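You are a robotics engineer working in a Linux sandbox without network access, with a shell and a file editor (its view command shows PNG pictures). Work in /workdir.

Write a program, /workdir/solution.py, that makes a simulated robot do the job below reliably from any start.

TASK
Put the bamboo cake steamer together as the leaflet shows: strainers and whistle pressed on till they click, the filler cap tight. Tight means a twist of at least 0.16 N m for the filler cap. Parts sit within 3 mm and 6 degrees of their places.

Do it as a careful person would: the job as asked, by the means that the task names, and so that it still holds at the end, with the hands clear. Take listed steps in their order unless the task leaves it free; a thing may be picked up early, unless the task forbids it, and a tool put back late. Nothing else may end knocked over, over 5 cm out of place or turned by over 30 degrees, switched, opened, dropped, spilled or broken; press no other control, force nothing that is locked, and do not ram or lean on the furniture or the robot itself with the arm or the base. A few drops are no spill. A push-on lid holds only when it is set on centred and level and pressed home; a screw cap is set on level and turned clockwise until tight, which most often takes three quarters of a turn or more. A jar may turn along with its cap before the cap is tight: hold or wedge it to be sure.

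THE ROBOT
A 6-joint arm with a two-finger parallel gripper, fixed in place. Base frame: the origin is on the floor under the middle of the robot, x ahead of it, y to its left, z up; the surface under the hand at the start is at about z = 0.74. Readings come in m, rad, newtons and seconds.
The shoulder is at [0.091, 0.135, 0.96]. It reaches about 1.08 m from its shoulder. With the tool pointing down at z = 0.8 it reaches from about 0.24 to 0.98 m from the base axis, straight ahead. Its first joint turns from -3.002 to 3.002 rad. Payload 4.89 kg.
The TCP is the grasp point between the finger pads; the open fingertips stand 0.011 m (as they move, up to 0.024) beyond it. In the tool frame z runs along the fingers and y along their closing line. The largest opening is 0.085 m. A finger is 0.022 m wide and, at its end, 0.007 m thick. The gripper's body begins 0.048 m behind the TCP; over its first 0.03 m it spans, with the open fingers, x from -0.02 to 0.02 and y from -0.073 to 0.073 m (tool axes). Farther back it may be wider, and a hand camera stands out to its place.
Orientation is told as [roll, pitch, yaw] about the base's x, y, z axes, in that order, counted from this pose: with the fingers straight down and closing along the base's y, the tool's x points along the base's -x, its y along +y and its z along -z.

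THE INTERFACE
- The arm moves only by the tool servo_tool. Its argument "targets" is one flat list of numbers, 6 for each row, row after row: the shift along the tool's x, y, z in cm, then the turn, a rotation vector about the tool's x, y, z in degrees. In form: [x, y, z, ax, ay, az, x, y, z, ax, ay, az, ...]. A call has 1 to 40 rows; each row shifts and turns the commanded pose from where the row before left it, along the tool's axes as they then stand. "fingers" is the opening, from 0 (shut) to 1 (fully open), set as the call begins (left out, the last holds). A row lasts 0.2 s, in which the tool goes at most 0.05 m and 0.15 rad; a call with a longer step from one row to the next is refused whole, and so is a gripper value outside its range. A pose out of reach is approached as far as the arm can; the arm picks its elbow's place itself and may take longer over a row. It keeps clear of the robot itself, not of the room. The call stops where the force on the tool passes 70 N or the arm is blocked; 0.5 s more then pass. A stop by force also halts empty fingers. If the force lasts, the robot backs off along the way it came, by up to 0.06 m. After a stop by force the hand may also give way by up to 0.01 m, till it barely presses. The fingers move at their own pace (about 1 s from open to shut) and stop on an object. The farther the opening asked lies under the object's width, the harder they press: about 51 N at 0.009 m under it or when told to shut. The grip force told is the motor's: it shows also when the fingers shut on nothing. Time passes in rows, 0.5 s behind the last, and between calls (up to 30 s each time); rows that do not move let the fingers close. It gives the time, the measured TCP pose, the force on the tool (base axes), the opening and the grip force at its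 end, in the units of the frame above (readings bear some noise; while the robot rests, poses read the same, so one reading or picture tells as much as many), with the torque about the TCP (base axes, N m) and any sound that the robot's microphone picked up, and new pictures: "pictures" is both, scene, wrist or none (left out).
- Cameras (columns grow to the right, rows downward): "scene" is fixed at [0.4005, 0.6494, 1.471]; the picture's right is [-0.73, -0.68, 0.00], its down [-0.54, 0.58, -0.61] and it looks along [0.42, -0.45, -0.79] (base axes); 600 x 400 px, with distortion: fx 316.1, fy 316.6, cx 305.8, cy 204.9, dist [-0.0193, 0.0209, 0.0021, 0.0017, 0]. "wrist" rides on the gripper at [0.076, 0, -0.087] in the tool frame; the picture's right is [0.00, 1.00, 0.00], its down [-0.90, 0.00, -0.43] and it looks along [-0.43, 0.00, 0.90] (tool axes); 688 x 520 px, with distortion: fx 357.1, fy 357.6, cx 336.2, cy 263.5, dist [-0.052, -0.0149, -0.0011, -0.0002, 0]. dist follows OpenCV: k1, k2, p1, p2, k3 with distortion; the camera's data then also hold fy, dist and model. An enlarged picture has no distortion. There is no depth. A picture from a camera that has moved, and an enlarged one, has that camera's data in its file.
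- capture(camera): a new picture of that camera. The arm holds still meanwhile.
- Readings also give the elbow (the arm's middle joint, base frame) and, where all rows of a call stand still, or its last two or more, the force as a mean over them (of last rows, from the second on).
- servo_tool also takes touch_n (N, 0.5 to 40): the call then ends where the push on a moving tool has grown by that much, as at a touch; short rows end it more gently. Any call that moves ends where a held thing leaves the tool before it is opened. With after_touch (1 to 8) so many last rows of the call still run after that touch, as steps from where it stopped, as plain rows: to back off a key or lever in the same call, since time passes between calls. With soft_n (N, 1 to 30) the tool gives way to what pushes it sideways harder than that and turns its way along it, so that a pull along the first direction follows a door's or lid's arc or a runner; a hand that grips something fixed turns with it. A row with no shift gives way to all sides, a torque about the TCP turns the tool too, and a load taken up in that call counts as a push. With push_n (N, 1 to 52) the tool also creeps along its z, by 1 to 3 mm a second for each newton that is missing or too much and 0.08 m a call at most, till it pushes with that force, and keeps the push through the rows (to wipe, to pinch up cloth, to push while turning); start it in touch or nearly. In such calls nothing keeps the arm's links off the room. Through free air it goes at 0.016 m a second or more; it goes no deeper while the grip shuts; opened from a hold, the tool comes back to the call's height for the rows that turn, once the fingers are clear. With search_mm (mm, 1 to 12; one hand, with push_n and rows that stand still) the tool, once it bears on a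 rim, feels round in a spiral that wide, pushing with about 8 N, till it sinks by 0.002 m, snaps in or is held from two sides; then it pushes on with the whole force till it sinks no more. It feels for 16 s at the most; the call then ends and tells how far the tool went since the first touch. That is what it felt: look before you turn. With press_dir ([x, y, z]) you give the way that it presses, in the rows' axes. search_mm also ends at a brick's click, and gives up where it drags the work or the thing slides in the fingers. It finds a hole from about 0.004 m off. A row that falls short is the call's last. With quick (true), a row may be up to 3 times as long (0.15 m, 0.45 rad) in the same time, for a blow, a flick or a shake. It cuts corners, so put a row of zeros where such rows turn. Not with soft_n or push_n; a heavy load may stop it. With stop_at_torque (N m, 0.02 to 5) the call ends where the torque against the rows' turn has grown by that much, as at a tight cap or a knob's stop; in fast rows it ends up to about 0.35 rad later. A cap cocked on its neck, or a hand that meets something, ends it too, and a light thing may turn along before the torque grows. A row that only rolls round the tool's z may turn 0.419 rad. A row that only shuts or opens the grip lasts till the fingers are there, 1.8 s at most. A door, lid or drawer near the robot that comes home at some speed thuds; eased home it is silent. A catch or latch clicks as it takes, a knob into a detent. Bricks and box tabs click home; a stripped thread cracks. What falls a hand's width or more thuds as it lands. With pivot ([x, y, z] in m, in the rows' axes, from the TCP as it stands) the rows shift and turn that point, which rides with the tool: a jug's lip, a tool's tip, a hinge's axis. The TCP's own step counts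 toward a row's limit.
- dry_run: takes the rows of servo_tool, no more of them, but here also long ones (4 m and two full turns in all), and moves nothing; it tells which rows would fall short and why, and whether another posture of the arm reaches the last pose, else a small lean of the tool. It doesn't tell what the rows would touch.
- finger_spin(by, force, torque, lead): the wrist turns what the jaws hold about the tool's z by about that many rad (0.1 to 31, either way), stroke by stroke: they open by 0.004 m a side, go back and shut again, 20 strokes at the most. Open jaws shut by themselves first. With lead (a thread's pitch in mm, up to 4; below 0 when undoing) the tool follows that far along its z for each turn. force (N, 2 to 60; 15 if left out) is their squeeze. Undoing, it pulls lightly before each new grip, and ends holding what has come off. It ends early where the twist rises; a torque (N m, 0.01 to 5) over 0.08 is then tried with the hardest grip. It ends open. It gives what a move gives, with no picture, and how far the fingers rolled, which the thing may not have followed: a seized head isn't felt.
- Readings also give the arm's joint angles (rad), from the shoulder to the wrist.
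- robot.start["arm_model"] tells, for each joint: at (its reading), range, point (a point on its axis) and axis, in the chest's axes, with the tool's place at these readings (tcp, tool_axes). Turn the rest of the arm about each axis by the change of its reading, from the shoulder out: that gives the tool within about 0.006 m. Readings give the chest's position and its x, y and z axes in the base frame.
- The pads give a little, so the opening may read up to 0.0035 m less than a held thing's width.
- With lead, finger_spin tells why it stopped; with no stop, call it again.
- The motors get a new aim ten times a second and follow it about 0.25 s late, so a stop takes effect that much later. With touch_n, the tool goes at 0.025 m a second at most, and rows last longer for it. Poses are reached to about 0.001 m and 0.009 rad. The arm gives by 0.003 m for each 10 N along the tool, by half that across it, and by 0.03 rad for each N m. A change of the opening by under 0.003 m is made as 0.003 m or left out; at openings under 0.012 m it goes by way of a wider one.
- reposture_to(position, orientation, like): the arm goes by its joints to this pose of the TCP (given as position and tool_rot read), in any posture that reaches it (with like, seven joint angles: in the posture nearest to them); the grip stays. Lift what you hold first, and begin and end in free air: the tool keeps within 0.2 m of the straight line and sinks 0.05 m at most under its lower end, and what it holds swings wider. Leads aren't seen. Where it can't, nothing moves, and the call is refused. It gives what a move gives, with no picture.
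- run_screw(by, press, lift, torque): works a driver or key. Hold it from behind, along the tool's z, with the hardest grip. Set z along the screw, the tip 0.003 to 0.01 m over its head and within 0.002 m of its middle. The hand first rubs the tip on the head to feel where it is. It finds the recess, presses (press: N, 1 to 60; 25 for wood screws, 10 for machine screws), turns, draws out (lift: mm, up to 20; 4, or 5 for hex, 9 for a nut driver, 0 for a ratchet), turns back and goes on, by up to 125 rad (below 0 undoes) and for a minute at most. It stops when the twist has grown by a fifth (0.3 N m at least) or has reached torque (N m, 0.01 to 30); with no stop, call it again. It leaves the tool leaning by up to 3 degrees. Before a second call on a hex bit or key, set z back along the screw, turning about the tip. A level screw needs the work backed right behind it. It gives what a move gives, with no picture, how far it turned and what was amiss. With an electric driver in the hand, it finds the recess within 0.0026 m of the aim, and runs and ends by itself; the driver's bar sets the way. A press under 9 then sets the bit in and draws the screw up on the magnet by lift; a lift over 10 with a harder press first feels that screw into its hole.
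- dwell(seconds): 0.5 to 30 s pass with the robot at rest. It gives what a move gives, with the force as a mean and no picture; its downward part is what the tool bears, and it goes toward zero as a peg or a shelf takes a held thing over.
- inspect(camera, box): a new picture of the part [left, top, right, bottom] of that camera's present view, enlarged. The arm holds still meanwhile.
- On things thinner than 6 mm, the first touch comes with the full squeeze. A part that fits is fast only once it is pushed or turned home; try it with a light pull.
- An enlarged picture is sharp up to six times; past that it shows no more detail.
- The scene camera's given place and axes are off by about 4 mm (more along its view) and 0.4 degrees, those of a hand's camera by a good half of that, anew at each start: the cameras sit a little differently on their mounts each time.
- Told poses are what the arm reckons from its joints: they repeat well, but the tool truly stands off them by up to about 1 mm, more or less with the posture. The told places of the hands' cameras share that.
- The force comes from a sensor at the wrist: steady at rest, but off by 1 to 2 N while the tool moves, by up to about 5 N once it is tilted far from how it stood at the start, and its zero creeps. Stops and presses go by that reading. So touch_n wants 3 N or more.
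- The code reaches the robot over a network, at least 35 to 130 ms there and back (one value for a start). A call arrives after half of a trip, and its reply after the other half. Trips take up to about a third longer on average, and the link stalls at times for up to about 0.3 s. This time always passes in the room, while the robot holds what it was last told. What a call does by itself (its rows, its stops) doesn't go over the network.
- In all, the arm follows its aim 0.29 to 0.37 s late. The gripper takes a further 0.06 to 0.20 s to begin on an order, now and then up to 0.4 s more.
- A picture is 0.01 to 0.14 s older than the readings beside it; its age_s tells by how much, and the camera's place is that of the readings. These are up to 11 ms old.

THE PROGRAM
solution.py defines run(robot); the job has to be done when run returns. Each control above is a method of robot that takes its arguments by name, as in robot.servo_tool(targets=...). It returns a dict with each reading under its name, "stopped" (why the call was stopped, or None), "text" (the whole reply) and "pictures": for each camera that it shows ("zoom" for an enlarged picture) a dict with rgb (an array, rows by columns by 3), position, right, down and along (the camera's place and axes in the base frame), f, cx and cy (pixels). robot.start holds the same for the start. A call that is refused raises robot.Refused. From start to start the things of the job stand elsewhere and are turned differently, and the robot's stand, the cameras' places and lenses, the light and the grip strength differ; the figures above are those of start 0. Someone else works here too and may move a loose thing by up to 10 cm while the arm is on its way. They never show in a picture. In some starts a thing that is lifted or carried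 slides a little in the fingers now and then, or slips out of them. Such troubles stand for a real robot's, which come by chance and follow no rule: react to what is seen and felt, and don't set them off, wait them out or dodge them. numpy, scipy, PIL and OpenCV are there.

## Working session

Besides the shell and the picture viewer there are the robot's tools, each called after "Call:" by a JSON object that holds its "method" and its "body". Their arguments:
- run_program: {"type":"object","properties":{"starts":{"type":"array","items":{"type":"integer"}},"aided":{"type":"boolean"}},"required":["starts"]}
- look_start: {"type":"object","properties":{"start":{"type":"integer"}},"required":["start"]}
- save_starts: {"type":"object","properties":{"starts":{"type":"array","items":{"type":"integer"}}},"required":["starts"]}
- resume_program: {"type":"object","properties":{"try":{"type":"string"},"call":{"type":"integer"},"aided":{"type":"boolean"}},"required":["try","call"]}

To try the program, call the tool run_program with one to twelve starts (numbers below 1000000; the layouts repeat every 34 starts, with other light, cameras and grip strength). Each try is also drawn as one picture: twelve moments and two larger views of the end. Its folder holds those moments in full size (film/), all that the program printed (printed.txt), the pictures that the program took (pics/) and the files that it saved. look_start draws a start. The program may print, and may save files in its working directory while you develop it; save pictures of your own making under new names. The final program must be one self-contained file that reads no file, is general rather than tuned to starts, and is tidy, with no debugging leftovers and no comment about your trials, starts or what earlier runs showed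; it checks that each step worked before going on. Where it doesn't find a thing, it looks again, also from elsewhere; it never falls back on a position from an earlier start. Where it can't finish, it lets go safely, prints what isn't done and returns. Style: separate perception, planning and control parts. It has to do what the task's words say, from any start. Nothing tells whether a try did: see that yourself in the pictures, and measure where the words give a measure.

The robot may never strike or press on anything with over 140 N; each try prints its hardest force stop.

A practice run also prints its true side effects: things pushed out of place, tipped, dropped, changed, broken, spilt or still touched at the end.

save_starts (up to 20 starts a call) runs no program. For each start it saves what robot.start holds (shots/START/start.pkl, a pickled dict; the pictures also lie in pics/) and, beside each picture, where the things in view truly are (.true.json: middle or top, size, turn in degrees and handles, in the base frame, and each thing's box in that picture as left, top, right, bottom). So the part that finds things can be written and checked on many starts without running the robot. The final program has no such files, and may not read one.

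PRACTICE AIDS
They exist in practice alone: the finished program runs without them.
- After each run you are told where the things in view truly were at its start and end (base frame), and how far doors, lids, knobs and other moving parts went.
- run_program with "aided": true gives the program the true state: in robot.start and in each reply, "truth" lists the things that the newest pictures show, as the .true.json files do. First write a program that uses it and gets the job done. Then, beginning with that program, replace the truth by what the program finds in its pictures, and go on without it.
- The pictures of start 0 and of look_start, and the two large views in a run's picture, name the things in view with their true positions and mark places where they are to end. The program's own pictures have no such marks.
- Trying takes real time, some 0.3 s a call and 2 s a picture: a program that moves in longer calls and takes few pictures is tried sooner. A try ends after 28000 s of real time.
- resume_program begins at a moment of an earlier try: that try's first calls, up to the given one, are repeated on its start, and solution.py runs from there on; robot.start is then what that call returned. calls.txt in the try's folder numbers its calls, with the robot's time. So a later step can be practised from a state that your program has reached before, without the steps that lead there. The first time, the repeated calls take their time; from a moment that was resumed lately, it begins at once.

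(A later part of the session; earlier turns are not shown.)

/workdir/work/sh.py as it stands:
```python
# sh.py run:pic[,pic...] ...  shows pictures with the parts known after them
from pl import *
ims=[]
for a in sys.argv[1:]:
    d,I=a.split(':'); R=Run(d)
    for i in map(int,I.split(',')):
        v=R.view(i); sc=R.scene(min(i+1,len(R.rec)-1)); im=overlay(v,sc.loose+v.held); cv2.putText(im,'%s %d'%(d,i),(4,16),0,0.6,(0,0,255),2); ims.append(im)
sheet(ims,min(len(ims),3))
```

```bash
cd /workdir && python3 work/sm.py 012 | grep -v -E "calls [0-9]|no way to grip|did not arrive" | cut -c1-200; echo; grep -n -B7 -A12 -m1 refused runs/012_start21/log.txt | cut -c1-200
```

```text
012_start16 t 943 done 14 sceneq 0.68 seenq 0.71/0.79 m 0.53/0.59 err 0.9/1.4/1.8 settles 97 searches 7
012_start17 t 889 done 14 sceneq 0.67 seenq 0.67/0.81 m 0.53/0.57 err 0.7/1.2/1.4 settles 69 searches 3
    459 HELD tube lid [0.728 0.241] t1 q0.00 m0.00 e1.6 unmoved 0.34 match 0.49 [7.2 0.4] -1.0 SLID
012_start18 t 1230 done 14 sceneq 0.76 seenq 0.76/0.81 m 0.51/0.59 err 0.9/1.4/1.8 settles 117 searches 2
    99 !!!!! filler cap: a move was refused: row 1 steps farther than a row can; nothing moved
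    172 travel<look_at<slide_on HEARD thud 
    173 !!!!! steam whistle: the steam whistle has slipped out of the fingers
    498 !!!!! tube lid 1: the tube lid 1 is not down in its place
    567 !!!!! tube lid 2: the tube lid 2 is not down in its place
012_start19 t 1315 done 9 sceneq 0.69 seenq 0.66/0.76 m 0.42/0.55 err 1.2/1.5/1.8 settles 148 searches 5
    309 HELD short bamboo tube [0.651 0.391] t15 q0.00 m0.00 e27.1 WRONG(short bamboo tube t45) unmoved 0.19 match 0.41 [ 2.6 -1.9] -9.4 SLID
    336 !!!!! short bamboo tube 1: the short bamboo tube 1 does not slide on
    486 travel<look_at<slide_on HEARD thud 
    487 !!!!! tall bamboo tube 4: the tall bamboo tube has slipped out of the fingers
    711 !!!!! Not done: tall bamboo tube 4, tube lid 1, tube lid 2, tube lid 3, tube lid 4
012_start20 t 881 done 14 sceneq 0.70 seenq 0.67/0.81 m 0.50/0.54 err 1.4/1.8/2.0 settles 81 searches 1
012_start21 t 311 done 0 sceneq 0.70 seenq 0.68/0.68 m 0.66/0.66 err 1.7/1.7/1.7 settles 77 searches 0
    99 !!!!! filler cap: a move was refused: row 1 steps farther than a row can; nothing moved
    194 !!!!! Not done: filler cap, steam whistle, brass strainer 1, brass strainer 2, brass strainer 3, brass strainer 4, short bamboo tube 1, short bamboo tube 2, tall bamboo t
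012_start22 t 1031 done 14 sceneq 0.69 seenq 0.61/0.81 m 0.47/0.55 err 0.9/1.3/1.9 settles 103 searches 4
    286 !!!!! short bamboo tube 1: the fingers did not close on the short bamboo tube
012_start23 t 918 done 14 sceneq 0.51 seenq 0.66/0.74 m 0.52/0.59 err 0.8/1.2/1.4 settles 79 searches 2
012_start24 t 1026 done 14 sceneq 0.72 seenq 0.72/0.84 m 0.52/0.59 err 1.0/1.3/1.7 settles 96 searches 1
    422 !!!!! tube lid 2: the tube lid 2 is not down in its place
    456 !!!!! tube lid 2: the tube lid 2 is not down in its place
012_start25 t 928 done 14 sceneq 0.68 seenq 0.70/0.79 m 0.47/0.53 err 1.1/1.3/1.4 settles 85 searches 2

92-86 t213 screw_tight 2  p [ 0.635  -0.4915  0.8298] F [-0.1 -0.5 -0.7] M [ 0.02 -0.01  0.07] gap 0.0332   
93-87 t214 screw_tight 2  p [ 0.6349 -0.4915  0.8298] F [0.1 0.2 0.1] M [ 0.   -0.02  0.04] gap 0.0332   
94-88 t216 screw_tight 2  p [ 0.6349 -0.4915  0.8298] F [ 0.5  0.  -0.1] M [0.01 0.06 0.05] gap 0.0332   
95-89 t217 screw_tight 2  p [ 0.6349 -0.4916  0.8298] F [ 0.1 -0.8  0.4] M [0.05 0.13 0.06] gap 0.0332   
96-90 t218 screw_tight 2  p [ 0.6349 -0.4916  0.8298] F [2.4 0.3 0.4] M [-0.02  0.12  0.09] gap 0.0332   
97-91 t219 screw_tight 2  p [ 0.6349 -0.4916  0.8298] F [ 2.9  0.8 -0.5] M [ 0.   -0.01  0.06] gap 0.0332   
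98-92 t220 set_fingers<screw_tight 1 {'fingers': 0.588} p [ 0.634  -0.4923  0.8301] F [ 0.1 -0.1 -0.3] M [0.02 0.01 0.  ] gap 0.05   
99:!!!!! filler cap: a move was refused: row 1 steps farther than a row can; nothing moved
100-93 t221 set_fingers<free_the_hand 1 {'fingers': 0.682} p [ 0.6341 -0.4923  0.8301] F [ 0.   0.2 -0.3] M [-0.02 -0.01  0.02] gap 0.058   
101-94 t223 withdraw<free_the_hand 6  p [ 0.6337 -0.4922  0.8624] F [ 0.2 -0.3 -0.9] M [ 0.05  0.03 -0.01] gap 0.058   
102-95 t226 travel<go_high<sweep<survey 12  p [ 0.604  -0.4595  1.1607] F [ 0.  -0.7 -0.9] M [0.11 0.   0.  ] gap 0.058   
103-96 t227 settle<travel<go_high<sweep<survey 1  p [ 0.604  -0.4595  1.1606] F [-0.2 -0.6 -0.6] M [ 0.11 -0.03  0.  ] gap 0.058   
104-97 t228 slide<settle<travel<go_high<sweep<survey 2  p [ 0.604  -0.4594  1.1607] F [ 0.  -0.7 -0.4] M [0.1  0.01 0.01] gap 0.058   OUT OF REACH
105-98 t229 settle<travel<go_high<sweep<survey 1  p [ 0.604  -0.4595  1.1607] F [ 0.3 -0.4 -0.3] M [ 0.07  0.04 -0.01] gap 0.058   
106-99 t230 slide<settle<travel<go_high<sweep<survey 2  p [ 0.6039 -0.4593  1.1598] F [-0.2  0.   0. ] M [ 0.02 -0.03  0.  ] gap 0.058   OUT OF REACH
107-100 t231 settle<travel<go_high<sweep<survey 1  p [ 0.6039 -0.4593  1.1598] F [ 0.  -0.4 -0.2] M [ 0.07 -0.01 -0.01] gap 0.058   
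108-101 t232 slide<settle<travel<go_high<sweep<survey 2  p [ 0.6038 -0.4594  1.1598] F [0.1 0.  0.4] M [0.   0.01 0.  ] gap 0.058   OUT OF REACH
109-102 t232 settle<travel<go_high<sweep<survey 1  p [ 0.6039 -0.4594  1.1598] F [0.6 0.2 0.3] M [-0.03  0.09  0.  ] gap 0.058   
110-103 t233 slide<settle<travel<go_high<sweep<survey 2  p [ 0.6039 -0.4594  1.1598] F [ 0.5 -0.1  0.1] M [0.03 0.08 0.  ] gap 0.058   OUT OF REACH
111-104 t235 set_fingers<sweep<survey 1 {'fingers': 1.0} p [ 0.6041 -0.4596  1.1601] F [-0.2 -0.3 -0.3] M [ 0.04 -0.04  0.01] gap 0.0853   
```

```bash
cd /workdir && sed -n '56,92p;112,128p' runs/012_start21/log.txt | cut -c1-190 | sed 's/  */ /g'; grep -n "^ *11[0-9]\|^ *9[78]" runs/012_start21/calls.txt | cut -c1-330 | head -5
```

```text
 BOILER err [1.7 0.3]
51 t127 travel<slide_on 11 p [ 0.6345 -0.4897 0.8553] F [-0.2 -0.1 -0.2] M [ 0.01 -0.02 0.02] gap 0.0332 
52 t128 settle<travel<slide_on 1 p [ 0.6345 -0.4897 0.8554] F [ 0.2 0.2 -0.2] M [-0.03 0.04 0.02] gap 0.0332 
53 t128 slide<settle<travel<slide_on 2 p [ 0.6332 -0.49 0.8546] F [-0.3 0.1 -0.6] M [ 0. -0.03 0.02] gap 0.0332 
54 t132 slide<slide_on 16 {'touch_n': 4} p [ 0.6335 -0.4906 0.8397] F [ 0.2 -0.2 0.6] M [-0.01 0.12 0.05] gap 0.0332 STOP stopped in row 15: the force on the tool changed by as much as w
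55 t133 bear_down 3 {'push_n': 6} p [ 0.6335 -0.4905 0.8397] F [-3.6 0.2 6.2] M [0.04 0.13 0.05] gap 0.0332 
56 t134 slide<rise<ease_off<let_go 1 p [ 0.6335 -0.4906 0.8397] F [-0.5 -0.3 2.8] M [0.05 0.06 0.05] gap 0.0332 
57 t136 set_fingers<let_go 1 {'fingers': 0.541} p [ 0.6338 -0.4905 0.8386] F [-0.4 -0.1 0.2] M [ 0.01 -0.05 0.01] gap 0.0461 
58 t137 withdraw<let_go 4 p [ 0.6334 -0.4903 0.8577] F [ 0. -0.4 -0.2] M [ 0.06 0.01 -0.01] gap 0.0461 
59 t143 travel<screw_tight 27 {'fingers': 0.588} p [ 0.634 -0.4903 0.8645] F [ 0.3 0.3 -0.5] M [-0.04 0.06 -0.01] gap 0.05 
60 t144 settle<travel<screw_tight 1 p [ 0.634 -0.4903 0.8645] F [-0.2 0.2 -0.1] M [-0.03 0. 0. ] gap 0.05 
61 t145 slide<settle<travel<screw_tight 2 p [ 0.634 -0.4903 0.8665] F [0.2 0.3 0.1] M [-0.03 0.04 0. ] gap 0.05 
62 t147 slide<screw_tight 7 {'touch_n': 6} p [ 0.6343 -0.4906 0.8381] F [ 0.2 -0.4 -0.4] M [0.06 0.04 0. ] gap 0.05 
63 t149 set_fingers<screw_tight 1 {'fingers': 0.0} p [ 0.6337 -0.4907 0.8382] F [-2.2 -0.8 0.6] M [-0.03 0.11 -0.01] gap 0.034 
64 t157 bear_down<screw_tight 40 {'push_n': 5, 'stop_at_torque': 0.12} p [ 0.6337 -0.4895 0.8366] F [-3.4 2.7 4. ] M [ 0.07 -0.18 0.04] gap 0.0336 
65 t161 bear_down<screw_tight 14 {'push_n': 5, 'stop_at_torque': 0.12} p [ 0.6337 -0.4907 0.8361] F [-4.2 4.9 4. ] M [0.01 0.05 0.03] gap 0.0336 
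66 t162 slide<rise<ease_off<screw_tight 1 p [ 0.6337 -0.4906 0.8361] F [-2.3 2.8 1.6] M [-0.08 0.06 0.04] gap 0.0336 
67 t163 set_fingers<screw_tight 1 {'fingers': 0.588} p [ 0.6346 -0.4919 0.8358] F [ 0.4 -0.3 0. ] M [0.04 0.07 0.02] gap 0.0496 
68 t168 screw_tight 19 p [ 0.6346 -0.492 0.8362] F [ 0.1 -0.3 -0.6] M [0.05 0.03 0.01] gap 0.0496 
69 t169 slide<screw_tight 2 {'touch_n': 6} p [ 0.6348 -0.492 0.8343] F [ 0.4 -0.5 0.1] M [0.08 0.06 0. ] gap 0.0496 
70 t170 set_fingers<screw_tight 1 {'fingers': 0.0} p [ 0.6341 -0.4922 0.8347] F [-3.1 -1.3 -0.3] M [0.06 0.05 0. ] gap 0.0336 
71 t180 bear_down<screw_tight 40 {'push_n': 5, 'stop_at_torque': 0.12} p [ 0.635 -0.489 0.8331] F [-2.9 8.2 4.8] M [0.22 0.09 0.03] gap 0.0336 
72 t184 bear_down<screw_tight 14 {'push_n': 5, 'stop_at_torque': 0.12} p [ 0.6354 -0.4917 0.8327] F [2.1 5.3 7.6] M [ 0.22 -0.01 0.01] gap 0.0336 
73 t184 slide<rise<ease_off<screw_tight 1 p [ 0.6354 -0.4917 0.8327] F [ 3.7 1.1 -0.7] M [ 0.39 -0.15 0.02] gap 0.0336 
74 t186 set_fingers<screw_tight 1 {'fingers': 0.588} p [ 0.6354 -0.4916 0.8327] F [ 0.3 0.1 -0.7] M [-0.01 0.04 0.01] gap 0.0504 
75 t191 screw_tight 19 p [ 0.633 -0.4928 0.8336] F [ 0.1 0.2 -0.6] M [-0.03 0.02 0. ] gap 0.0504 
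76 t192 slide<screw_tight 2 {'touch_n': 6} p [ 0.6329 -0.4927 0.8314] F [0.3 0.1 0.1] M [ 0. 0.04 -0.01] gap 0.0504 
77 t193 set_fingers<screw_tight 1 {'fingers': 0.0} p [ 0.6343 -0.4921 0.8316] F [ 4. 0.7 -0.2] M [ 0.08 -0.02 0.02] gap 0.0332 
78 t202 bear_down<screw_tight 40 {'push_n': 5, 'stop_at_torque': 0.12} p [ 0.6346 -0.4894 0.8306] F [3.4 7.5 5.5] M [0.26 0.08 0.01] gap 0.0332 
79 t206 bear_down<screw_tight 14 {'push_n': 5, 'stop_at_torque': 0.12} p [ 0.6351 -0.4912 0.8298] F [-0.2 -0.7 0.2] M [ 0.09 0. -0.04] gap 0.0332 STOP stopped in row 14: the torque grew
80 t207 screw_tight 2 p [ 0.6351 -0.4912 0.8298] F [-0.1 0.3 0. ] M [-0.03 0.01 0.07] gap 0.0332 
81 t208 screw_tight 2 p [ 0.6351 -0.4912 0.8298] F [-0.7 -0.2 -0.1] M [-0.03 0.01 0.05] gap 0.0332 
82 t209 screw_tight 2 p [ 0.635 -0.4913 0.8298] F [-0.5 -0.1 0.7] M [-0.02 0.07 0.03] gap 0.0332 
83 t210 screw_tight 2 p [ 0.635 -0.4913 0.8298] F [ 0.9 -0.1 0.1] M [0.04 0.07 0.06] gap 0.0332 
84 t211 screw_tight 2 p [ 0.635 -0.4914 0.8298] F [ 0.7 0.2 -0.3] M [-0.02 0.09 0.05] gap 0.0332 
85 t212 screw_tight 2 p [ 0.635 -0.4914 0.8298] F [ 0.5 -0.2 0.3] M [0.02 0.05 0.09] gap 0.0332 
86 t213 screw_tight 2 p [ 0.635 -0.4915 0.8298] F [-0.1 -0.5 -0.7] M [ 0.02 -0.01 0.07] gap 0.0332 
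105 PIC 18 sweep<survey
106 t241 travel<sweep<survey 28 p [ 0.5025 -0.393 1.1599] F [0.5 0.1 0.1] M [0. 0.08 0.01] gap 0.0853 
107 t242 settle<travel<sweep<survey 1 p [ 0.5025 -0.3931 1.1598] F [ 0.7 -0.2 0.3] M [0.02 0.11 0.01] gap 0.0853 
108 t243 slide<settle<travel<sweep<survey 2 p [ 0.5069 -0.3878 1.16 ] F [ 0.3 -0.2 0.4] M [ 0.02 0.03 -0.01] gap 0.0853 
109 PIC 19 sweep<survey
110 t247 travel<sweep<survey 14 p [ 0.1939 -0.5767 1.1606] F [ 0.7 -0.2 0.3] M [0.02 0.11 0. ] gap 0.0853 
111 PIC 20 sweep<survey
112 t249 travel<sweep<survey 14 p [ 0.0029 -0.5891 1.1614] F [ 0.6 0.1 -0.1] M [0.01 0.09 0.02] gap 0.0853 OUT OF REACH
113 t250 settle<travel<sweep<survey 1 p [ 0.0034 -0.5892 1.1614] F [ 0.7 -0.2 -0.2] M [0.05 0.1 0.02] gap 0.0853 
114 t251 settle<travel<sweep<survey 1 p [ 0.0034 -0.5892 1.1614] F [ 0.3 -0.6 0.1] M [0.09 0.06 0.02] gap 0.0853 
115 t252 slide<settle<travel<sweep<survey 10 p [ 0.0034 -0.5892 1.1614] F [ 0.5 -0.6 0.2] M [0.1 0.09 0.02] gap 0.0853 OUT OF REACH
116 t252 settle<travel<sweep<survey 1 p [ 0.0034 -0.5892 1.1614] F [ 0.6 -0.6 0.3] M [0.09 0.09 0.03] gap 0.0853 
117 t253 slide<settle<travel<sweep<survey 10 p [ 0.0034 -0.5892 1.1614] F [ 0.7 -0.4 -0.1] M [0.07 0.11 0.03] gap 0.0853 OUT OF REACH
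118 t254 settle<travel<sweep<survey 1 p [ 0.0034 -0.5892 1.1614] F [ 0.6 -0.6 0.1] M [0.09 0.11 0.02] gap 0.0853 
119 t255 slide<settle<travel<sweep<survey 10 p [ 0.0034 -0.5892 1.1614] F [ 0.9 -0.2 0. ] M [0.04 0.13 0.02] gap 0.0853 OUT OF REACH
!!!!! filler cap: the hand did not arrive
120 t256 set_fingers<free_the_hand 1 {'fingers': 1.0} p [ 0.0033 -0.5892 1.1614] F [ 0.3 -0.3 -0.2] M [0.05 0.06 0.02] gap 0.0853 
97:97 228.1 s servo_tool
98:98 229.0 s servo_tool
110:110 246.8 s servo_tool
111:111 246.8 s capture
112:112 249.0 s servo_tool
```

```bash
cd /workdir && c(){ sed -n "$2" runs/012_start$1/log.txt | grep -v settle | cut -c1-${3:-170} | sed 's/  */ /g; s/ M \[[^]]*\]//; s/stopped in row//'; echo; }; c 19 '298,345p'; c 19 '478,488p'; c 18 '165,173p'
```

```text
250 PIC 33 find_again<approach<pick_up<fetch
 SEEN short bamboo tube [0.737 0.679] t0 q0.73 m0.60 e1.1
251 t563 slide<pick_up<fetch 2 p [0.7375 0.6803 0.8556] F [ 0.8 0.7 -0.4] gap 0.0603 
252 t566 slide<pick_up<fetch 15 {'touch_n': 5} p [0.7373 0.68 0.7861] F [-0.1 0.8 0.2] gap 0.0603 
253 t568 set_fingers<pick_up<fetch 1 {'fingers': 0.0} p [0.7372 0.68 0.7862] F [0.2 1.4 0.1] gap 0.0411 
254 t570 slide<pick_up<fetch 5 p [0.737 0.6797 0.8545] F [ 0.6 0.1 -0.1] gap 0.0403 
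255 t579 travel<look_at<slide_on 40 p [0.6503 0.3869 0.8989] F [ 0. -0.3 -0.9] gap 0.0403 
256 t580 travel<look_at<slide_on 2 p [0.6504 0.387 0.899 ] F [-0.1 -0.4 -1. ] gap 0.0403 
259 PIC 34 look_at<slide_on
 HELD short bamboo tube [0.651 0.391] t15 q0.00 m0.00 e27.1 WRONG(short bamboo tube t45) unmoved 0.19 match 0.41 [ 2.6 -1.9] -9.4 SLID
 BOILER err [-0.9 -0.2]
260 t585 travel<slide_on 11 p [0.6935 0.3178 0.8842] F [-0.3 0.1 0.3] gap 0.0403 
261 t587 slide<slide_on 28 {'touch_n': 4} p [0.6936 0.3179 0.8804] F [-1.4 0. -0.4] gap 0.0403 STOP  6: the force on the tool change
262 t590 bear_down<slide_on 3 {'push_n': 9, 'search_mm': 5} p [0.6931 0.318 0.8729] F [-0.3 0.6 -0.1] gap 0.0403 STOP  3: it sank an
263 t592 slide<rise<slide_on 6 p [0.6933 0.318 0.893 ] F [-0.7 -0.4 -1.7] gap 0.0403 
264 t594 travel<look_at<slide_on 7 p [0.6539 0.3857 0.9001] F [-0.3 -0.2 -0.5] gap 0.0403 
267 PIC 35 look_at<slide_on
 HELD short bamboo tube [0.651 0.391] t14 q0.00 m0.00 e26.4 WRONG(short bamboo tube t92) unmoved 0.12 match 0.15 [-4.4 -0.8] -0.7 
 BOILER err [-1.2 -0.2]
268 t600 travel<slide_on 11 p [0.6931 0.3177 0.8846] F [-0.4 -0.4 -0.5] gap 0.0403 
269 t603 slide<slide_on 28 {'touch_n': 4} p [0.6935 0.3182 0.8733] F [-0.2 -0.7 -0.4] gap 0.0403 STOP  14: the force on the tool chang
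270 t620 bear_down<slide_on 3 {'push_n': 9, 'search_mm': 5} p [0.6987 0.3192 0.8696] F [-0.1 3.5 6.2] gap 0.0403 
271 t622 slide<rise<slide_on 6 p [0.6984 0.3167 0.8854] F [-0.8 -1. -1.5] gap 0.0403 
272 t624 travel<look_at<slide_on 7 p [0.6536 0.3849 0.8969] F [-0.2 -1.2 -1.1] gap 0.0403 
275 PIC 36 look_at<slide_on
 HELD short bamboo tube [0.651 0.391] t14 q0.00 m0.00 e26.5 WRONG(short bamboo tube t105) unmoved 0.11 match 0.11 [-4.7 -0.3] -0.3 
 BOILER err [-1.2 -0.2]
276 t629 travel<slide_on 11 p [0.6931 0.3176 0.8841] F [-0.4 -0.7 -1. ] gap 0.0403 
277 t633 slide<slide_on 28 {'touch_n': 4} p [0.6928 0.3182 0.8695] F [-0.9 0. -0.6] gap 0.0403 STOP  15: the force on the tool chang
278 t635 bear_down<slide_on 8 {'push_n': 10} p [0.6928 0.3184 0.8694] F [-2.7 -1.7 9.4] gap 0.0403 
279 t652 bear_down<slide_on 3 {'push_n': 9, 'search_mm': 5} p [0.6953 0.3231 0.8692] F [-3.7 1. 5.9] gap 0.0403 
280 t654 slide<rise<slide_on 6 p [0.6957 0.3221 0.8854] F [-0.6 -0.4 -0.9] gap 0.0403 
!!!!! short bamboo tube 1: the short bamboo tube 1 does not slide on
281 t660 travel<put_down<free_the_hand 26 p [ 0.6188 -0.0206 0.8816] F [ 0.3 0.1 -0.3] gap 0.0403 
284 t664 slide<put_down<free_the_hand 4 p [ 0.6203 -0.0201 0.8084] F [ 0.3 -0.7 -0.8] gap 0.0403 
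285 t668 slide<put_down<free_the_hand 18 {'touch_n': 3} p [ 0.6201 -0.0195 0.7823] F [1. 0.1 0.4] gap 0.0403 STOP  18: the force on 
286 t670 set_fingers<let_go<put_down<free_the_hand 1 {'fingers': 0.635} p [ 0.6201 -0.0195 0.7823] F [0.8 0.1 0.2] gap 0.0543 
287 t672 withdraw<let_go<put_down<free_the_hand 10 p [ 0.6204 -0.0202 0.8663] F [ 1. -0.2 -0.1] gap 0.0543 
288 t676 travel<go_high<sweep<survey 13 p [ 0.7418 -0.0702 1.1598] F [ 0. 0.1 -0.3] gap 0.0543 

397 PIC 56 find_again<approach<pick_up<fetch
 SEEN tall bamboo tube [0.61 0.806] t0 q0.78 m0.59 e1.2; tube lid [0.612 0.729] t0 q0.76 m0.42 e1.5
398 t923 slide<pick_up<fetch 2 p [0.6094 0.8056 0.8611] F [0.6 0.7 1.1] gap 0.0608 
399 t926 slide<pick_up<fetch 12 {'touch_n': 5} p [0.6092 0.8056 0.8114] F [0.4 0.4 0.3] gap 0.0608 
400 t928 set_fingers<pick_up<fetch 1 {'fingers': 0.0} p [0.6091 0.8057 0.8115] F [0.4 0.5 0.6] gap 0.0416 
401 t930 slide<pick_up<fetch 4 p [0.6097 0.806 0.8614] F [ 0.1 0.3 -0.3] gap 0.0416 
402 t934 travel<look_at<slide_on 26 p [0.7243 0.5731 0.9364] F [ 0. -0.2 0.3] gap 0.0127 STOP  16: the held thing left the tool; the c
!!!!! tall bamboo tube 4: the tall bamboo tube has slipped out of the fingers
403 t935 set_fingers<free_the_hand 1 {'fingers': 0.244} p [0.7245 0.573 0.9367] F [ 0.7 -0.4 0.5] gap 0.0208 

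153 PIC 26 find_again<approach<pick_up<fetch
 SEEN tall bamboo tube [0.481 0.343] t0 q0.86 m0.61 e0.9; steam whistle [0.529 0.273] t97 q0.76 m0.62 e1.2; brass strainer [0.449 0.248] t0 q0.82 m0.61 e1.2
154 t344 slide<pick_up<fetch 2 p [0.549 0.2605 0.8596] F [ 0.3 -1.4 2.9] gap 0.0357 
155 t348 slide<pick_up<fetch 20 {'touch_n': 5} p [0.549 0.2608 0.7676] F [ 0.1 -1.6 3.6] gap 0.0357 
156 t350 set_fingers<pick_up<fetch 1 {'fingers': 0.0} p [0.5491 0.2608 0.7677] F [ 0.3 -1.7 3.8] gap 0.0159 
157 t352 slide<pick_up<fetch 7 p [0.5482 0.261 0.8598] F [-0.8 -1.9 2.1] gap 0.0159 
158 t354 travel<look_at<slide_on 26 p [0.5873 0.2945 0.8835] F [-0.7 -1.3 2.7] gap 0.0 STOP  10: the held thing left the tool; the c
!!!!! steam whistle: the steam whistle has slipped out of the fingers
```

```bash
cd /workdir/work && python3 sh.py 012_start19:34,35,36 012_start17:55 012_start18:25,26 && cd .. && grep -n "HELD tube lid" -B1 runs/012_start17/log.txt | grep -B1 SLID | cut -c1-100; grep -A12 -m1 SLID runs/012_start17/log.txt | grep -v settle | cut -c1-150 | sed 's/  */ /g; s/ M \[[^]]*\]//'
```

```text
458-364 PIC 55 look_at<slide_on
459:   HELD tube lid [0.728 0.241] t1 q0.00 m0.00 e1.6 unmoved 0.34 match 0.49 [7.2 0.4] -1.0 SLID
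 HELD tube lid [0.728 0.241] t1 q0.00 m0.00 e1.6 unmoved 0.34 match 0.49 [7.2 0.4] -1.0 SLID
 BOILER err [ 0.8 -0.2]
365 t841 travel<slide_on 10 p [0.7276 0.1841 0.9429] F [ 1.1 -0.5 -0.1] gap 0.0144 
366 t845 slide<slide_on 17 {'touch_n': 4} p [0.7282 0.184 0.9251] F [ 1.1 -0.4 0.6] gap 0.0144 STOP stopped in row 17: the for
367 t846 set_fingers<let_go 1 {'fingers': 0.318} p [0.7282 0.184 0.9251] F [ 0.9 -0.9 0.5] gap 0.0272 
368 t848 withdraw<let_go 4 p [0.7279 0.1838 0.9405] F [ 1. -0.4 -0.8] gap 0.0272 
369 t853 travel<press_home 24 {'fingers': 0.0} p [0.7281 0.1833 0.9411] F [ 1. -0.6 0.3] gap 0.0 
370 t856 slide<press_home 12 {'touch_n': 4} p [0.7281 0.1835 0.9331] F [ 1.4 -0.8 0.8] gap 0.0 STOP stopped in row 12: the force o
371 t858 bear_down<press_home 3 {'push_n': 12} p [0.7284 0.1836 0.9331] F [-0.7 -0.9 12.5] gap 0.0 
372 t859 withdraw<press_home 4 p [0.728 0.1831 0.9446] F [ 1. -0.2 -0.6] gap 0.0 
373 t862 travel<look_at<review 7 {'fingers': 0.706} p [0.7832 0.1899 1.0148] F [ 0.6 -0.2 -0.3] gap 0.0608 
```

View /workdir/work/a.png

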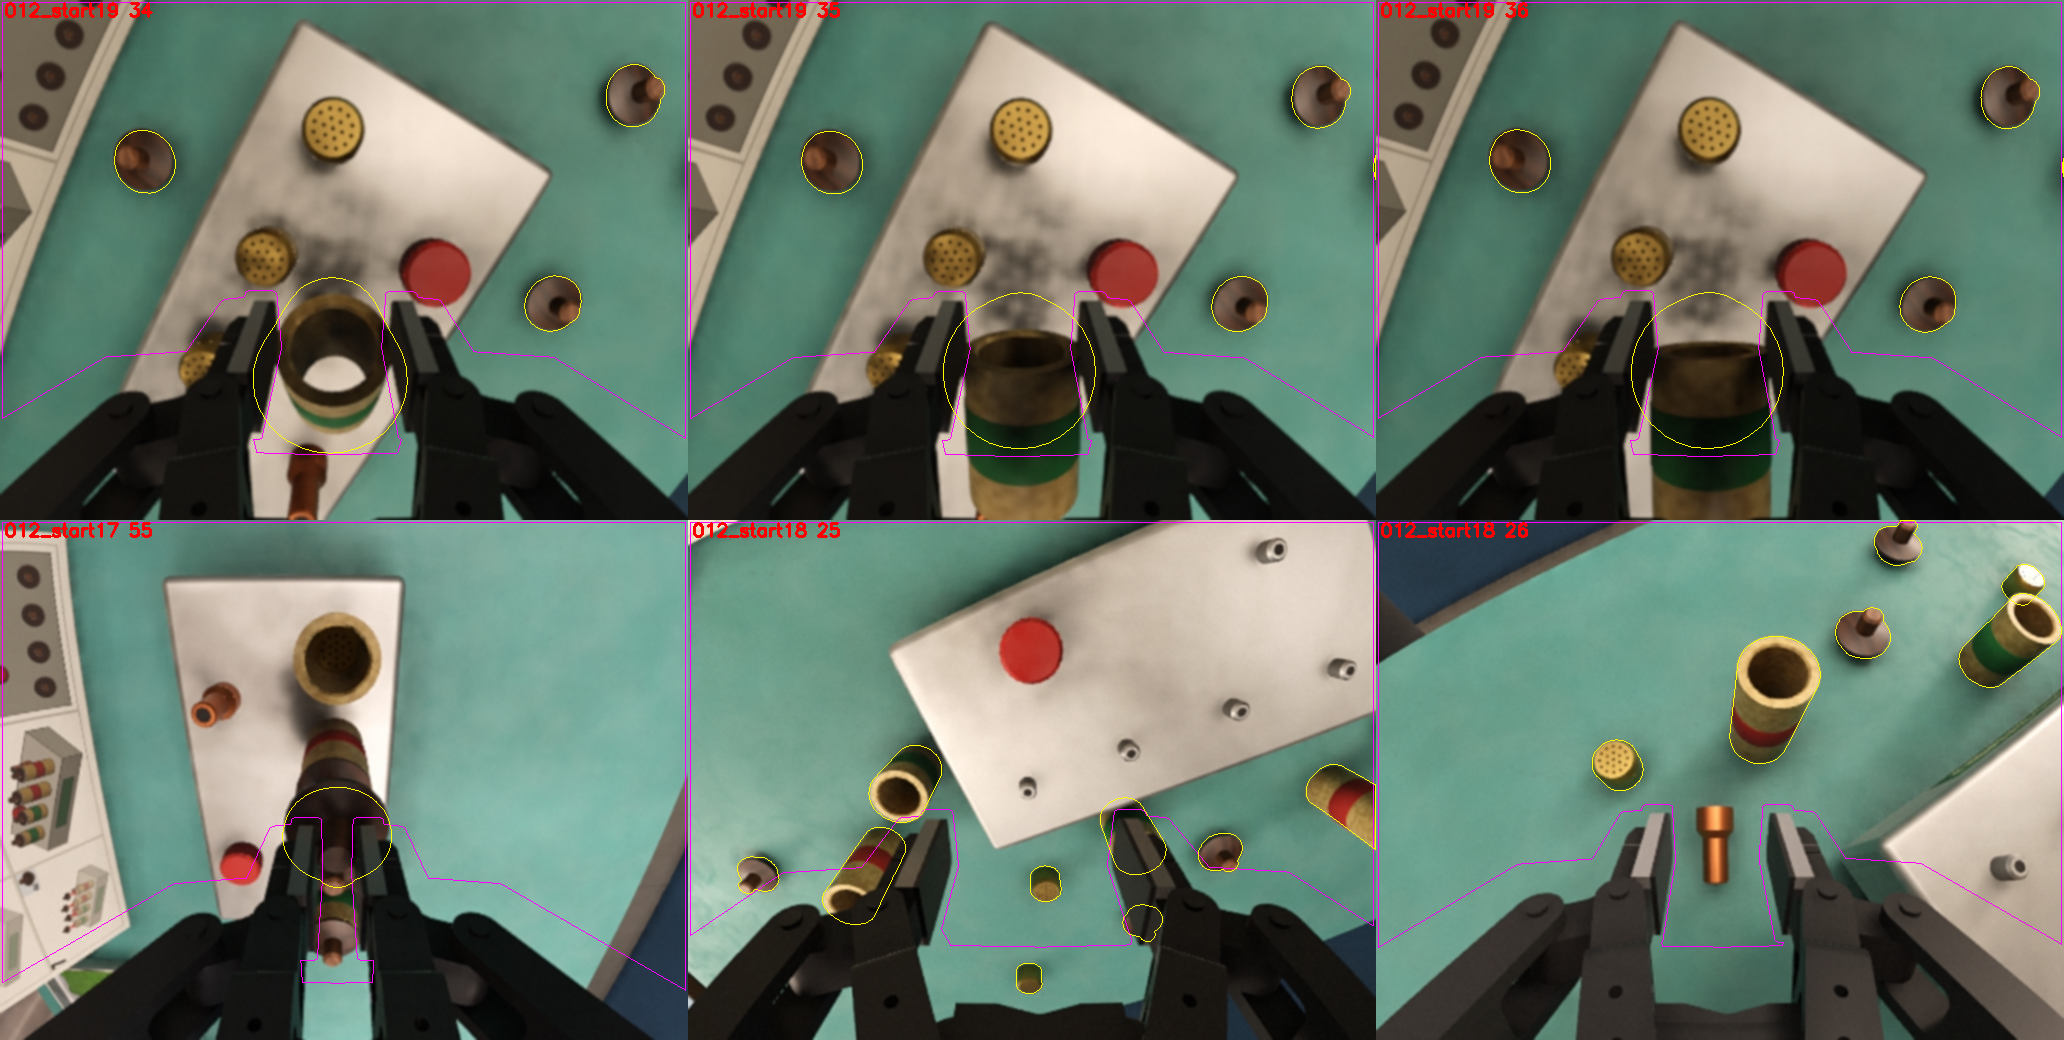

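```bash
cd /workdir && cat build.sh && wc -l src/* && cat src/a_model.py
```

```text
#!/bin/bash
# build.sh final | dev | survey | ...
cd /workdir
cat src/a_model.py src/b_perception.py src/c_planning.py src/d_control.py src/e_job.py > solution.py
if [ "$1" != final ]; then echo "MODE = '$1'" >> solution.py; cat src/z_dev.py >> solution.py; fi
python3 -c "import solution" && wc -l solution.py; rm -f log.txt
  252 src/a_model.py
  611 src/b_perception.py
  413 src/c_planning.py
  103 src/d_control.py
  366 src/e_job.py
   96 src/z_dev.py
 1841 total
"""Puts the bamboo cake steamer together in the order that its leaflet shows.

The file has five parts: a model of the kit and of the hand, perception (pictures to
poses), planning (poses to grips and routes), control (routes to servo calls) and the job.
Lengths are in metres and angles in radians; a pose is a 4 x 4 matrix in the base frame.
"""
from dataclasses import dataclass, field
from functools import lru_cache

import cv2
import numpy as np
from scipy.optimize import least_squares
from scipy.spatial.transform import Rotation

# ======================================================================================
# Model
# ======================================================================================

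MM = 1e-3
DEG = np.pi / 180
UP = np.array([0.0, 0.0, 1.0])
FINGERS_DOWN = np.diag([-1.0, 1.0, -1.0, 1.0])

TABLE_Z = 0.74
DECK_Z = TABLE_Z + 66 * MM
DECK_HALF = np.array([0.15, 0.08])


class Setback(Exception):
    """A move did not have the result that it should have had."""


def shift(x=0.0, y=0.0, z=0.0):
    pose = np.eye(4)
    pose[:3, 3] = x, y, z
    return pose


def turn(axis, angles):
    """Poses turned about one of the axes "x", "y" and "z"; angles may be an array."""
    i, j = {"x": (1, 2), "y": (2, 0), "z": (0, 1)}[axis]
    poses = np.tile(np.eye(4), np.shape(angles) + (1, 1))
    poses[..., i, i] = poses[..., j, j] = np.cos(angles)
    poses[..., j, i] = np.sin(angles)
    poses[..., i, j] = -np.sin(angles)
    return poses


def transform(poses, points):
    return points @ np.swapaxes(poses[..., :3, :3], -1, -2) + poses[..., None, :3, 3]


def dot(a, b):
    return np.sum(a * b, axis=-1)


def distance(pose_a, pose_b):
    return np.linalg.norm(pose_a[:3, 3] - pose_b[:3, 3])


def tilt_of(pose):
    return np.arccos(np.clip(pose[2, 2], -1.0, 1.0))


class Shape:
    """A solid of revolution about z, with its origin in the middle of its foot.

    The outline runs from the foot to the top as (radius, height, material), in mm; each
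    material covers the surface from its point to the next. Each of `holds` is a stretch of
    the axis that the pads may bear on and the lowest they may then reach: (from, to, floor).
    `rests` are the tilts, in degrees, at which the solid comes to rest.
    """

    def __init__(self, name, outline, holds=(), rests=(0,)):
        self.name = name
        self.radii = np.array([point[0] for point in outline]) * MM
        self.heights = np.array([point[1] for point in outline]) * MM
        self.materials = [point[2] for point in outline[:-1]]
        self.radius, self.height = self.radii.max(), self.heights.max()
        self.holds = [tuple(np.array(hold) * MM) for hold in holds]
        self.rests = [tilt * DEG for tilt in rests]

    def width(self, hold):
        return 2 * np.interp((hold[0] + hold[1]) / 2, self.heights, self.radii)

    def foot_height(self, tilt):
        """Height of the origin over a support on which the solid bears at this tilt."""
        return np.max(self.radii * abs(np.sin(tilt)) - self.heights * np.cos(tilt))

    def resting(self, x, y, support, tilt=0.0, yaw=0.0):
        """The pose with the middle of the axis over (x, y) and the top tilted towards yaw."""
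        lift = self.foot_height(tilt) + self.height / 2 * np.cos(tilt)
        return (shift(x, y, support + lift) @ turn("z", yaw) @ turn("y", tilt)
                @ shift(z=-self.height / 2))

    def rings(self, count):
        """Points round each corner of the outline, shaped (corners, count, 3)."""
        angles = np.linspace(0, 2 * np.pi, count, endpoint=False)
        return np.stack([np.outer(self.radii, np.cos(angles)), np.outer(self.radii, np.sin(angles)),
                         np.outer(self.heights, np.ones(count))], axis=-1)


def bamboo_tube(name, height, band, colour):
    outline = [(0, 0, "hollow"), (16, 0, "bamboo"), (21, 0, "bamboo"), (21, band[0], colour),
               (21, band[1], "bamboo"), (21, height, "bamboo"), (16, height, "hollow"), (0, height, None)]
    return Shape(name, outline, holds=[(height - 30, height, height - 34)], rests=(0, 90))


NOZZLE = Shape("nozzle", [(0, 0, "steel"), (6, 0, "steel"), (6, 10.4, "steel"), (4.5, 12, "steel"),
                          (2.85, 12, "hollow"), (0, 12, None)])
NECK = Shape("filler neck", [(0, 0, "brass"), (12.7, 0, "brass"), (12.7, 12, "brass"),
                             (10.3, 12, "hollow"), (0, 12, None)])
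CAP = Shape("filler cap", [(0, 0, "hollow"), (13, 0, "red"), (17, 0, "red"), (17, 16.6, "red"), (14.9, 19, "red"),
                           (0, 19, None)],
            holds=[(0, 16.6, 3)], rests=(0, 90, 180))
WHISTLE = Shape("steam whistle", [(0, 0, "hollow"), (6.2, 0, "copper"), (12, 0, "copper"), (12, 14.5, "copper"),
                                  (7.75, 19, "copper"), (7.75, 45, "copper"), (6.5, 46, "copper"), (0, 46, None)],
                holds=[(19, 45, 20), (0, 14.5, 3)], rests=(0, 97))
STRAINER = Shape("brass strainer", [(0, 0, "hollow"), (6.2, 0, "brass"), (15, 0, "brass"), (15, 18, "brass"),
                                    (12.45, 21, "brass"), (0, 21, None)],
                 holds=[(0, 18, 4)], rests=(0, 90, 180))
SHORT_TUBE = bamboo_tube("short bamboo tube", 56, (18, 38), "green")
TALL_TUBE = bamboo_tube("tall bamboo tube", 80, (28, 52), "red")
LID = Shape("tube lid", [(0, 0, "wood"), (15, 0, "wood"), (15, 7.8, "wood"), (21, 7.8, "wood"), (21, 10.8, "wood"),
                         (7.5, 15.1, "wood"), (7.5, 29, "wood"), (5.5, 31, "wood"), (0, 31, None)],
            holds=[(15.1, 29, 17)], rests=(0, 126))
KIT = {CAP: 1, WHISTLE: 1, STRAINER: 4, SHORT_TUBE: 2, TALL_TUBE: 2, LID: 4}

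# Places on the boiler's deck; its x runs along the row of nozzles, the label is on its -y side.
NECK_SPOT = (-0.07, 0.045)
WHISTLE_SPOT = (0.07, 0.045)
ROW_SPOTS = [(x, -0.035) for x in (-0.105, -0.035, 0.035, 0.105)]
ROW_TUBES = [SHORT_TUBE, SHORT_TUBE, TALL_TUBE, TALL_TUBE]


@dataclass(frozen=True)
class Step:
    """A part of the kit and its place. Heights are those of its foot over the deck."""
    shape: Shape
    spot: tuple
    host: Shape          # what it goes onto
    entered: float       # once it has slid on, before it is screwed or pressed home
    home: float = 0.0

    def __str__(self):
        place = f" {ROW_SPOTS.index(self.spot) + 1}" if self.spot in ROW_SPOTS else ""
        return self.shape.name + place


STEPS = ([Step(CAP, NECK_SPOT, NECK, 6 * MM), Step(WHISTLE, WHISTLE_SPOT, NOZZLE, 1.5 * MM)]
         + [Step(STRAINER, spot, NOZZLE, 1.5 * MM) for spot in ROW_SPOTS]
         + [Step(tube, spot, STRAINER, 0.0) for spot, tube in zip(ROW_SPOTS, ROW_TUBES)]
         + [Step(LID, spot, tube, tube.height - 7.8 * MM, tube.height - 7.8 * MM)
            for spot, tube in zip(ROW_SPOTS, ROW_TUBES)])


@dataclass(eq=False)
class Part:
    shape: Shape
    pose: np.ndarray

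    @property
    def middle(self):
        return self.pose[:3, 3] + self.pose[:3, 2] * self.shape.height / 2


class FloorPlan:
    """Maps of the table: how far each place is from the furniture, and from any edge."""

    CELL = 4 * MM
    XS = np.arange(-0.1, 1.4, CELL)
    YS = np.arange(-1.2, 1.2, CELL)

    def __init__(self, table, furniture):
        self.table = table
        self._to_furniture = self._distances(~furniture)
        self._to_edge = self._distances(table)

    def _distances(self, free):
        return cv2.distanceTransform(free.astype(np.uint8), cv2.DIST_L2, 5) * self.CELL

    def _look_up(self, grid, points):
        rows = np.clip(np.rint((points[..., 0] - self.XS[0]) / self.CELL), 0, len(self.XS) - 1)
        columns = np.clip(np.rint((points[..., 1] - self.YS[0]) / self.CELL), 0, len(self.YS) - 1)
        return grid[rows.astype(int), columns.astype(int)]

    def to_furniture(self, points):
        return self._look_up(self._to_furniture, points)

    def to_edge(self, points):
        return self._look_up(self._to_edge, points)

    @classmethod
    def cells(cls, z):
        x, y = np.meshgrid(cls.XS, cls.YS, indexing="ij")
        return np.stack([x, y, np.full_like(x, z)], axis=-1)


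@dataclass
class Scene:
    """What is known about the table. The boiler's pose is that of the middle of its deck."""
    boiler: np.ndarray = None
    floor_plan: FloorPlan = None
    loose: list = field(default_factory=list)
    mounted: list = field(default_factory=list)

    def place(self, spot, height=0.0):
        return self.boiler @ shift(*spot, height)

    def support_under(self, points, margin=0.0):
        beyond = abs((points[..., :2] - self.boiler[:2, 3]) @ self.boiler[:2, :2]) - DECK_HALF
        return np.where(beyond.max(axis=-1) < margin, DECK_Z, TABLE_Z)

    def spare(self, shape):
        """How many more parts of this shape are known than the kit has."""
        return sum(thing.shape is shape for thing in self.loose + self.mounted) - KIT[shape]

    def missing(self):
        return [shape for shape in KIT if self.spare(shape) < 0]

    def fixtures(self):
        """The nozzles, the neck and the parts that are on them."""
        parts = [Part(NECK, self.place(NECK_SPOT))]
        parts += [Part(NOZZLE, self.place(spot)) for spot in [WHISTLE_SPOT] + ROW_SPOTS]
        return parts + [Part(step.shape, self.place(step.spot, step.home)) for step in self.mounted]


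MAX_GAP = 0.085
PAD_HALF_WIDTH = 11 * MM
PAD_LENGTH = 37.5 * MM
CAMERA_PLACE = np.array([0.076, 0.0, -0.087])


def fingertip(gap):
    """How far the fingertips stand beyond the TCP; they swing on links as they open."""
    link = 57 * MM
    return 24 * MM - link + np.sqrt(link ** 2 - (gap / 2 - 6 * MM) ** 2)


def hand_balls(gap):
    """Balls (x, y, z, radius) in the tool frame that cover the hand at this opening."""
    half, tip = gap / 2 / MM, fingertip(gap) / MM
    finger = [(0, 0), (7, 0), (14, 6), (0, 12), (14, 16), (0, 24), (15, 28)]
    balls = [(x, half + out, tip - back, 0) for x in (-11, 0, 11) for out, back in finger]
    balls += [(0, half + 19, tip - 46, 15), (0, (half + 77) / 2, (tip - 121) / 2, 16),
              (0, 58, -75, 17), (0, 25, -72, 22)]
    balls += [(x, 16, z, 4) for x in (66, 83, 101) for z in (-84, -119)]
    balls += [(-56, 16, z, 4) for z in (-84, -124)]
    balls += [(x, -y, z, radius) for x, y, z, radius in balls]
    balls += [(0, 0, -70, 22), (50, 0, -120, 15), (0, 0, -115, 40), (0, 0, -155, 40), (0, 0, -195, 43)]
    return np.array(balls) * MM
```

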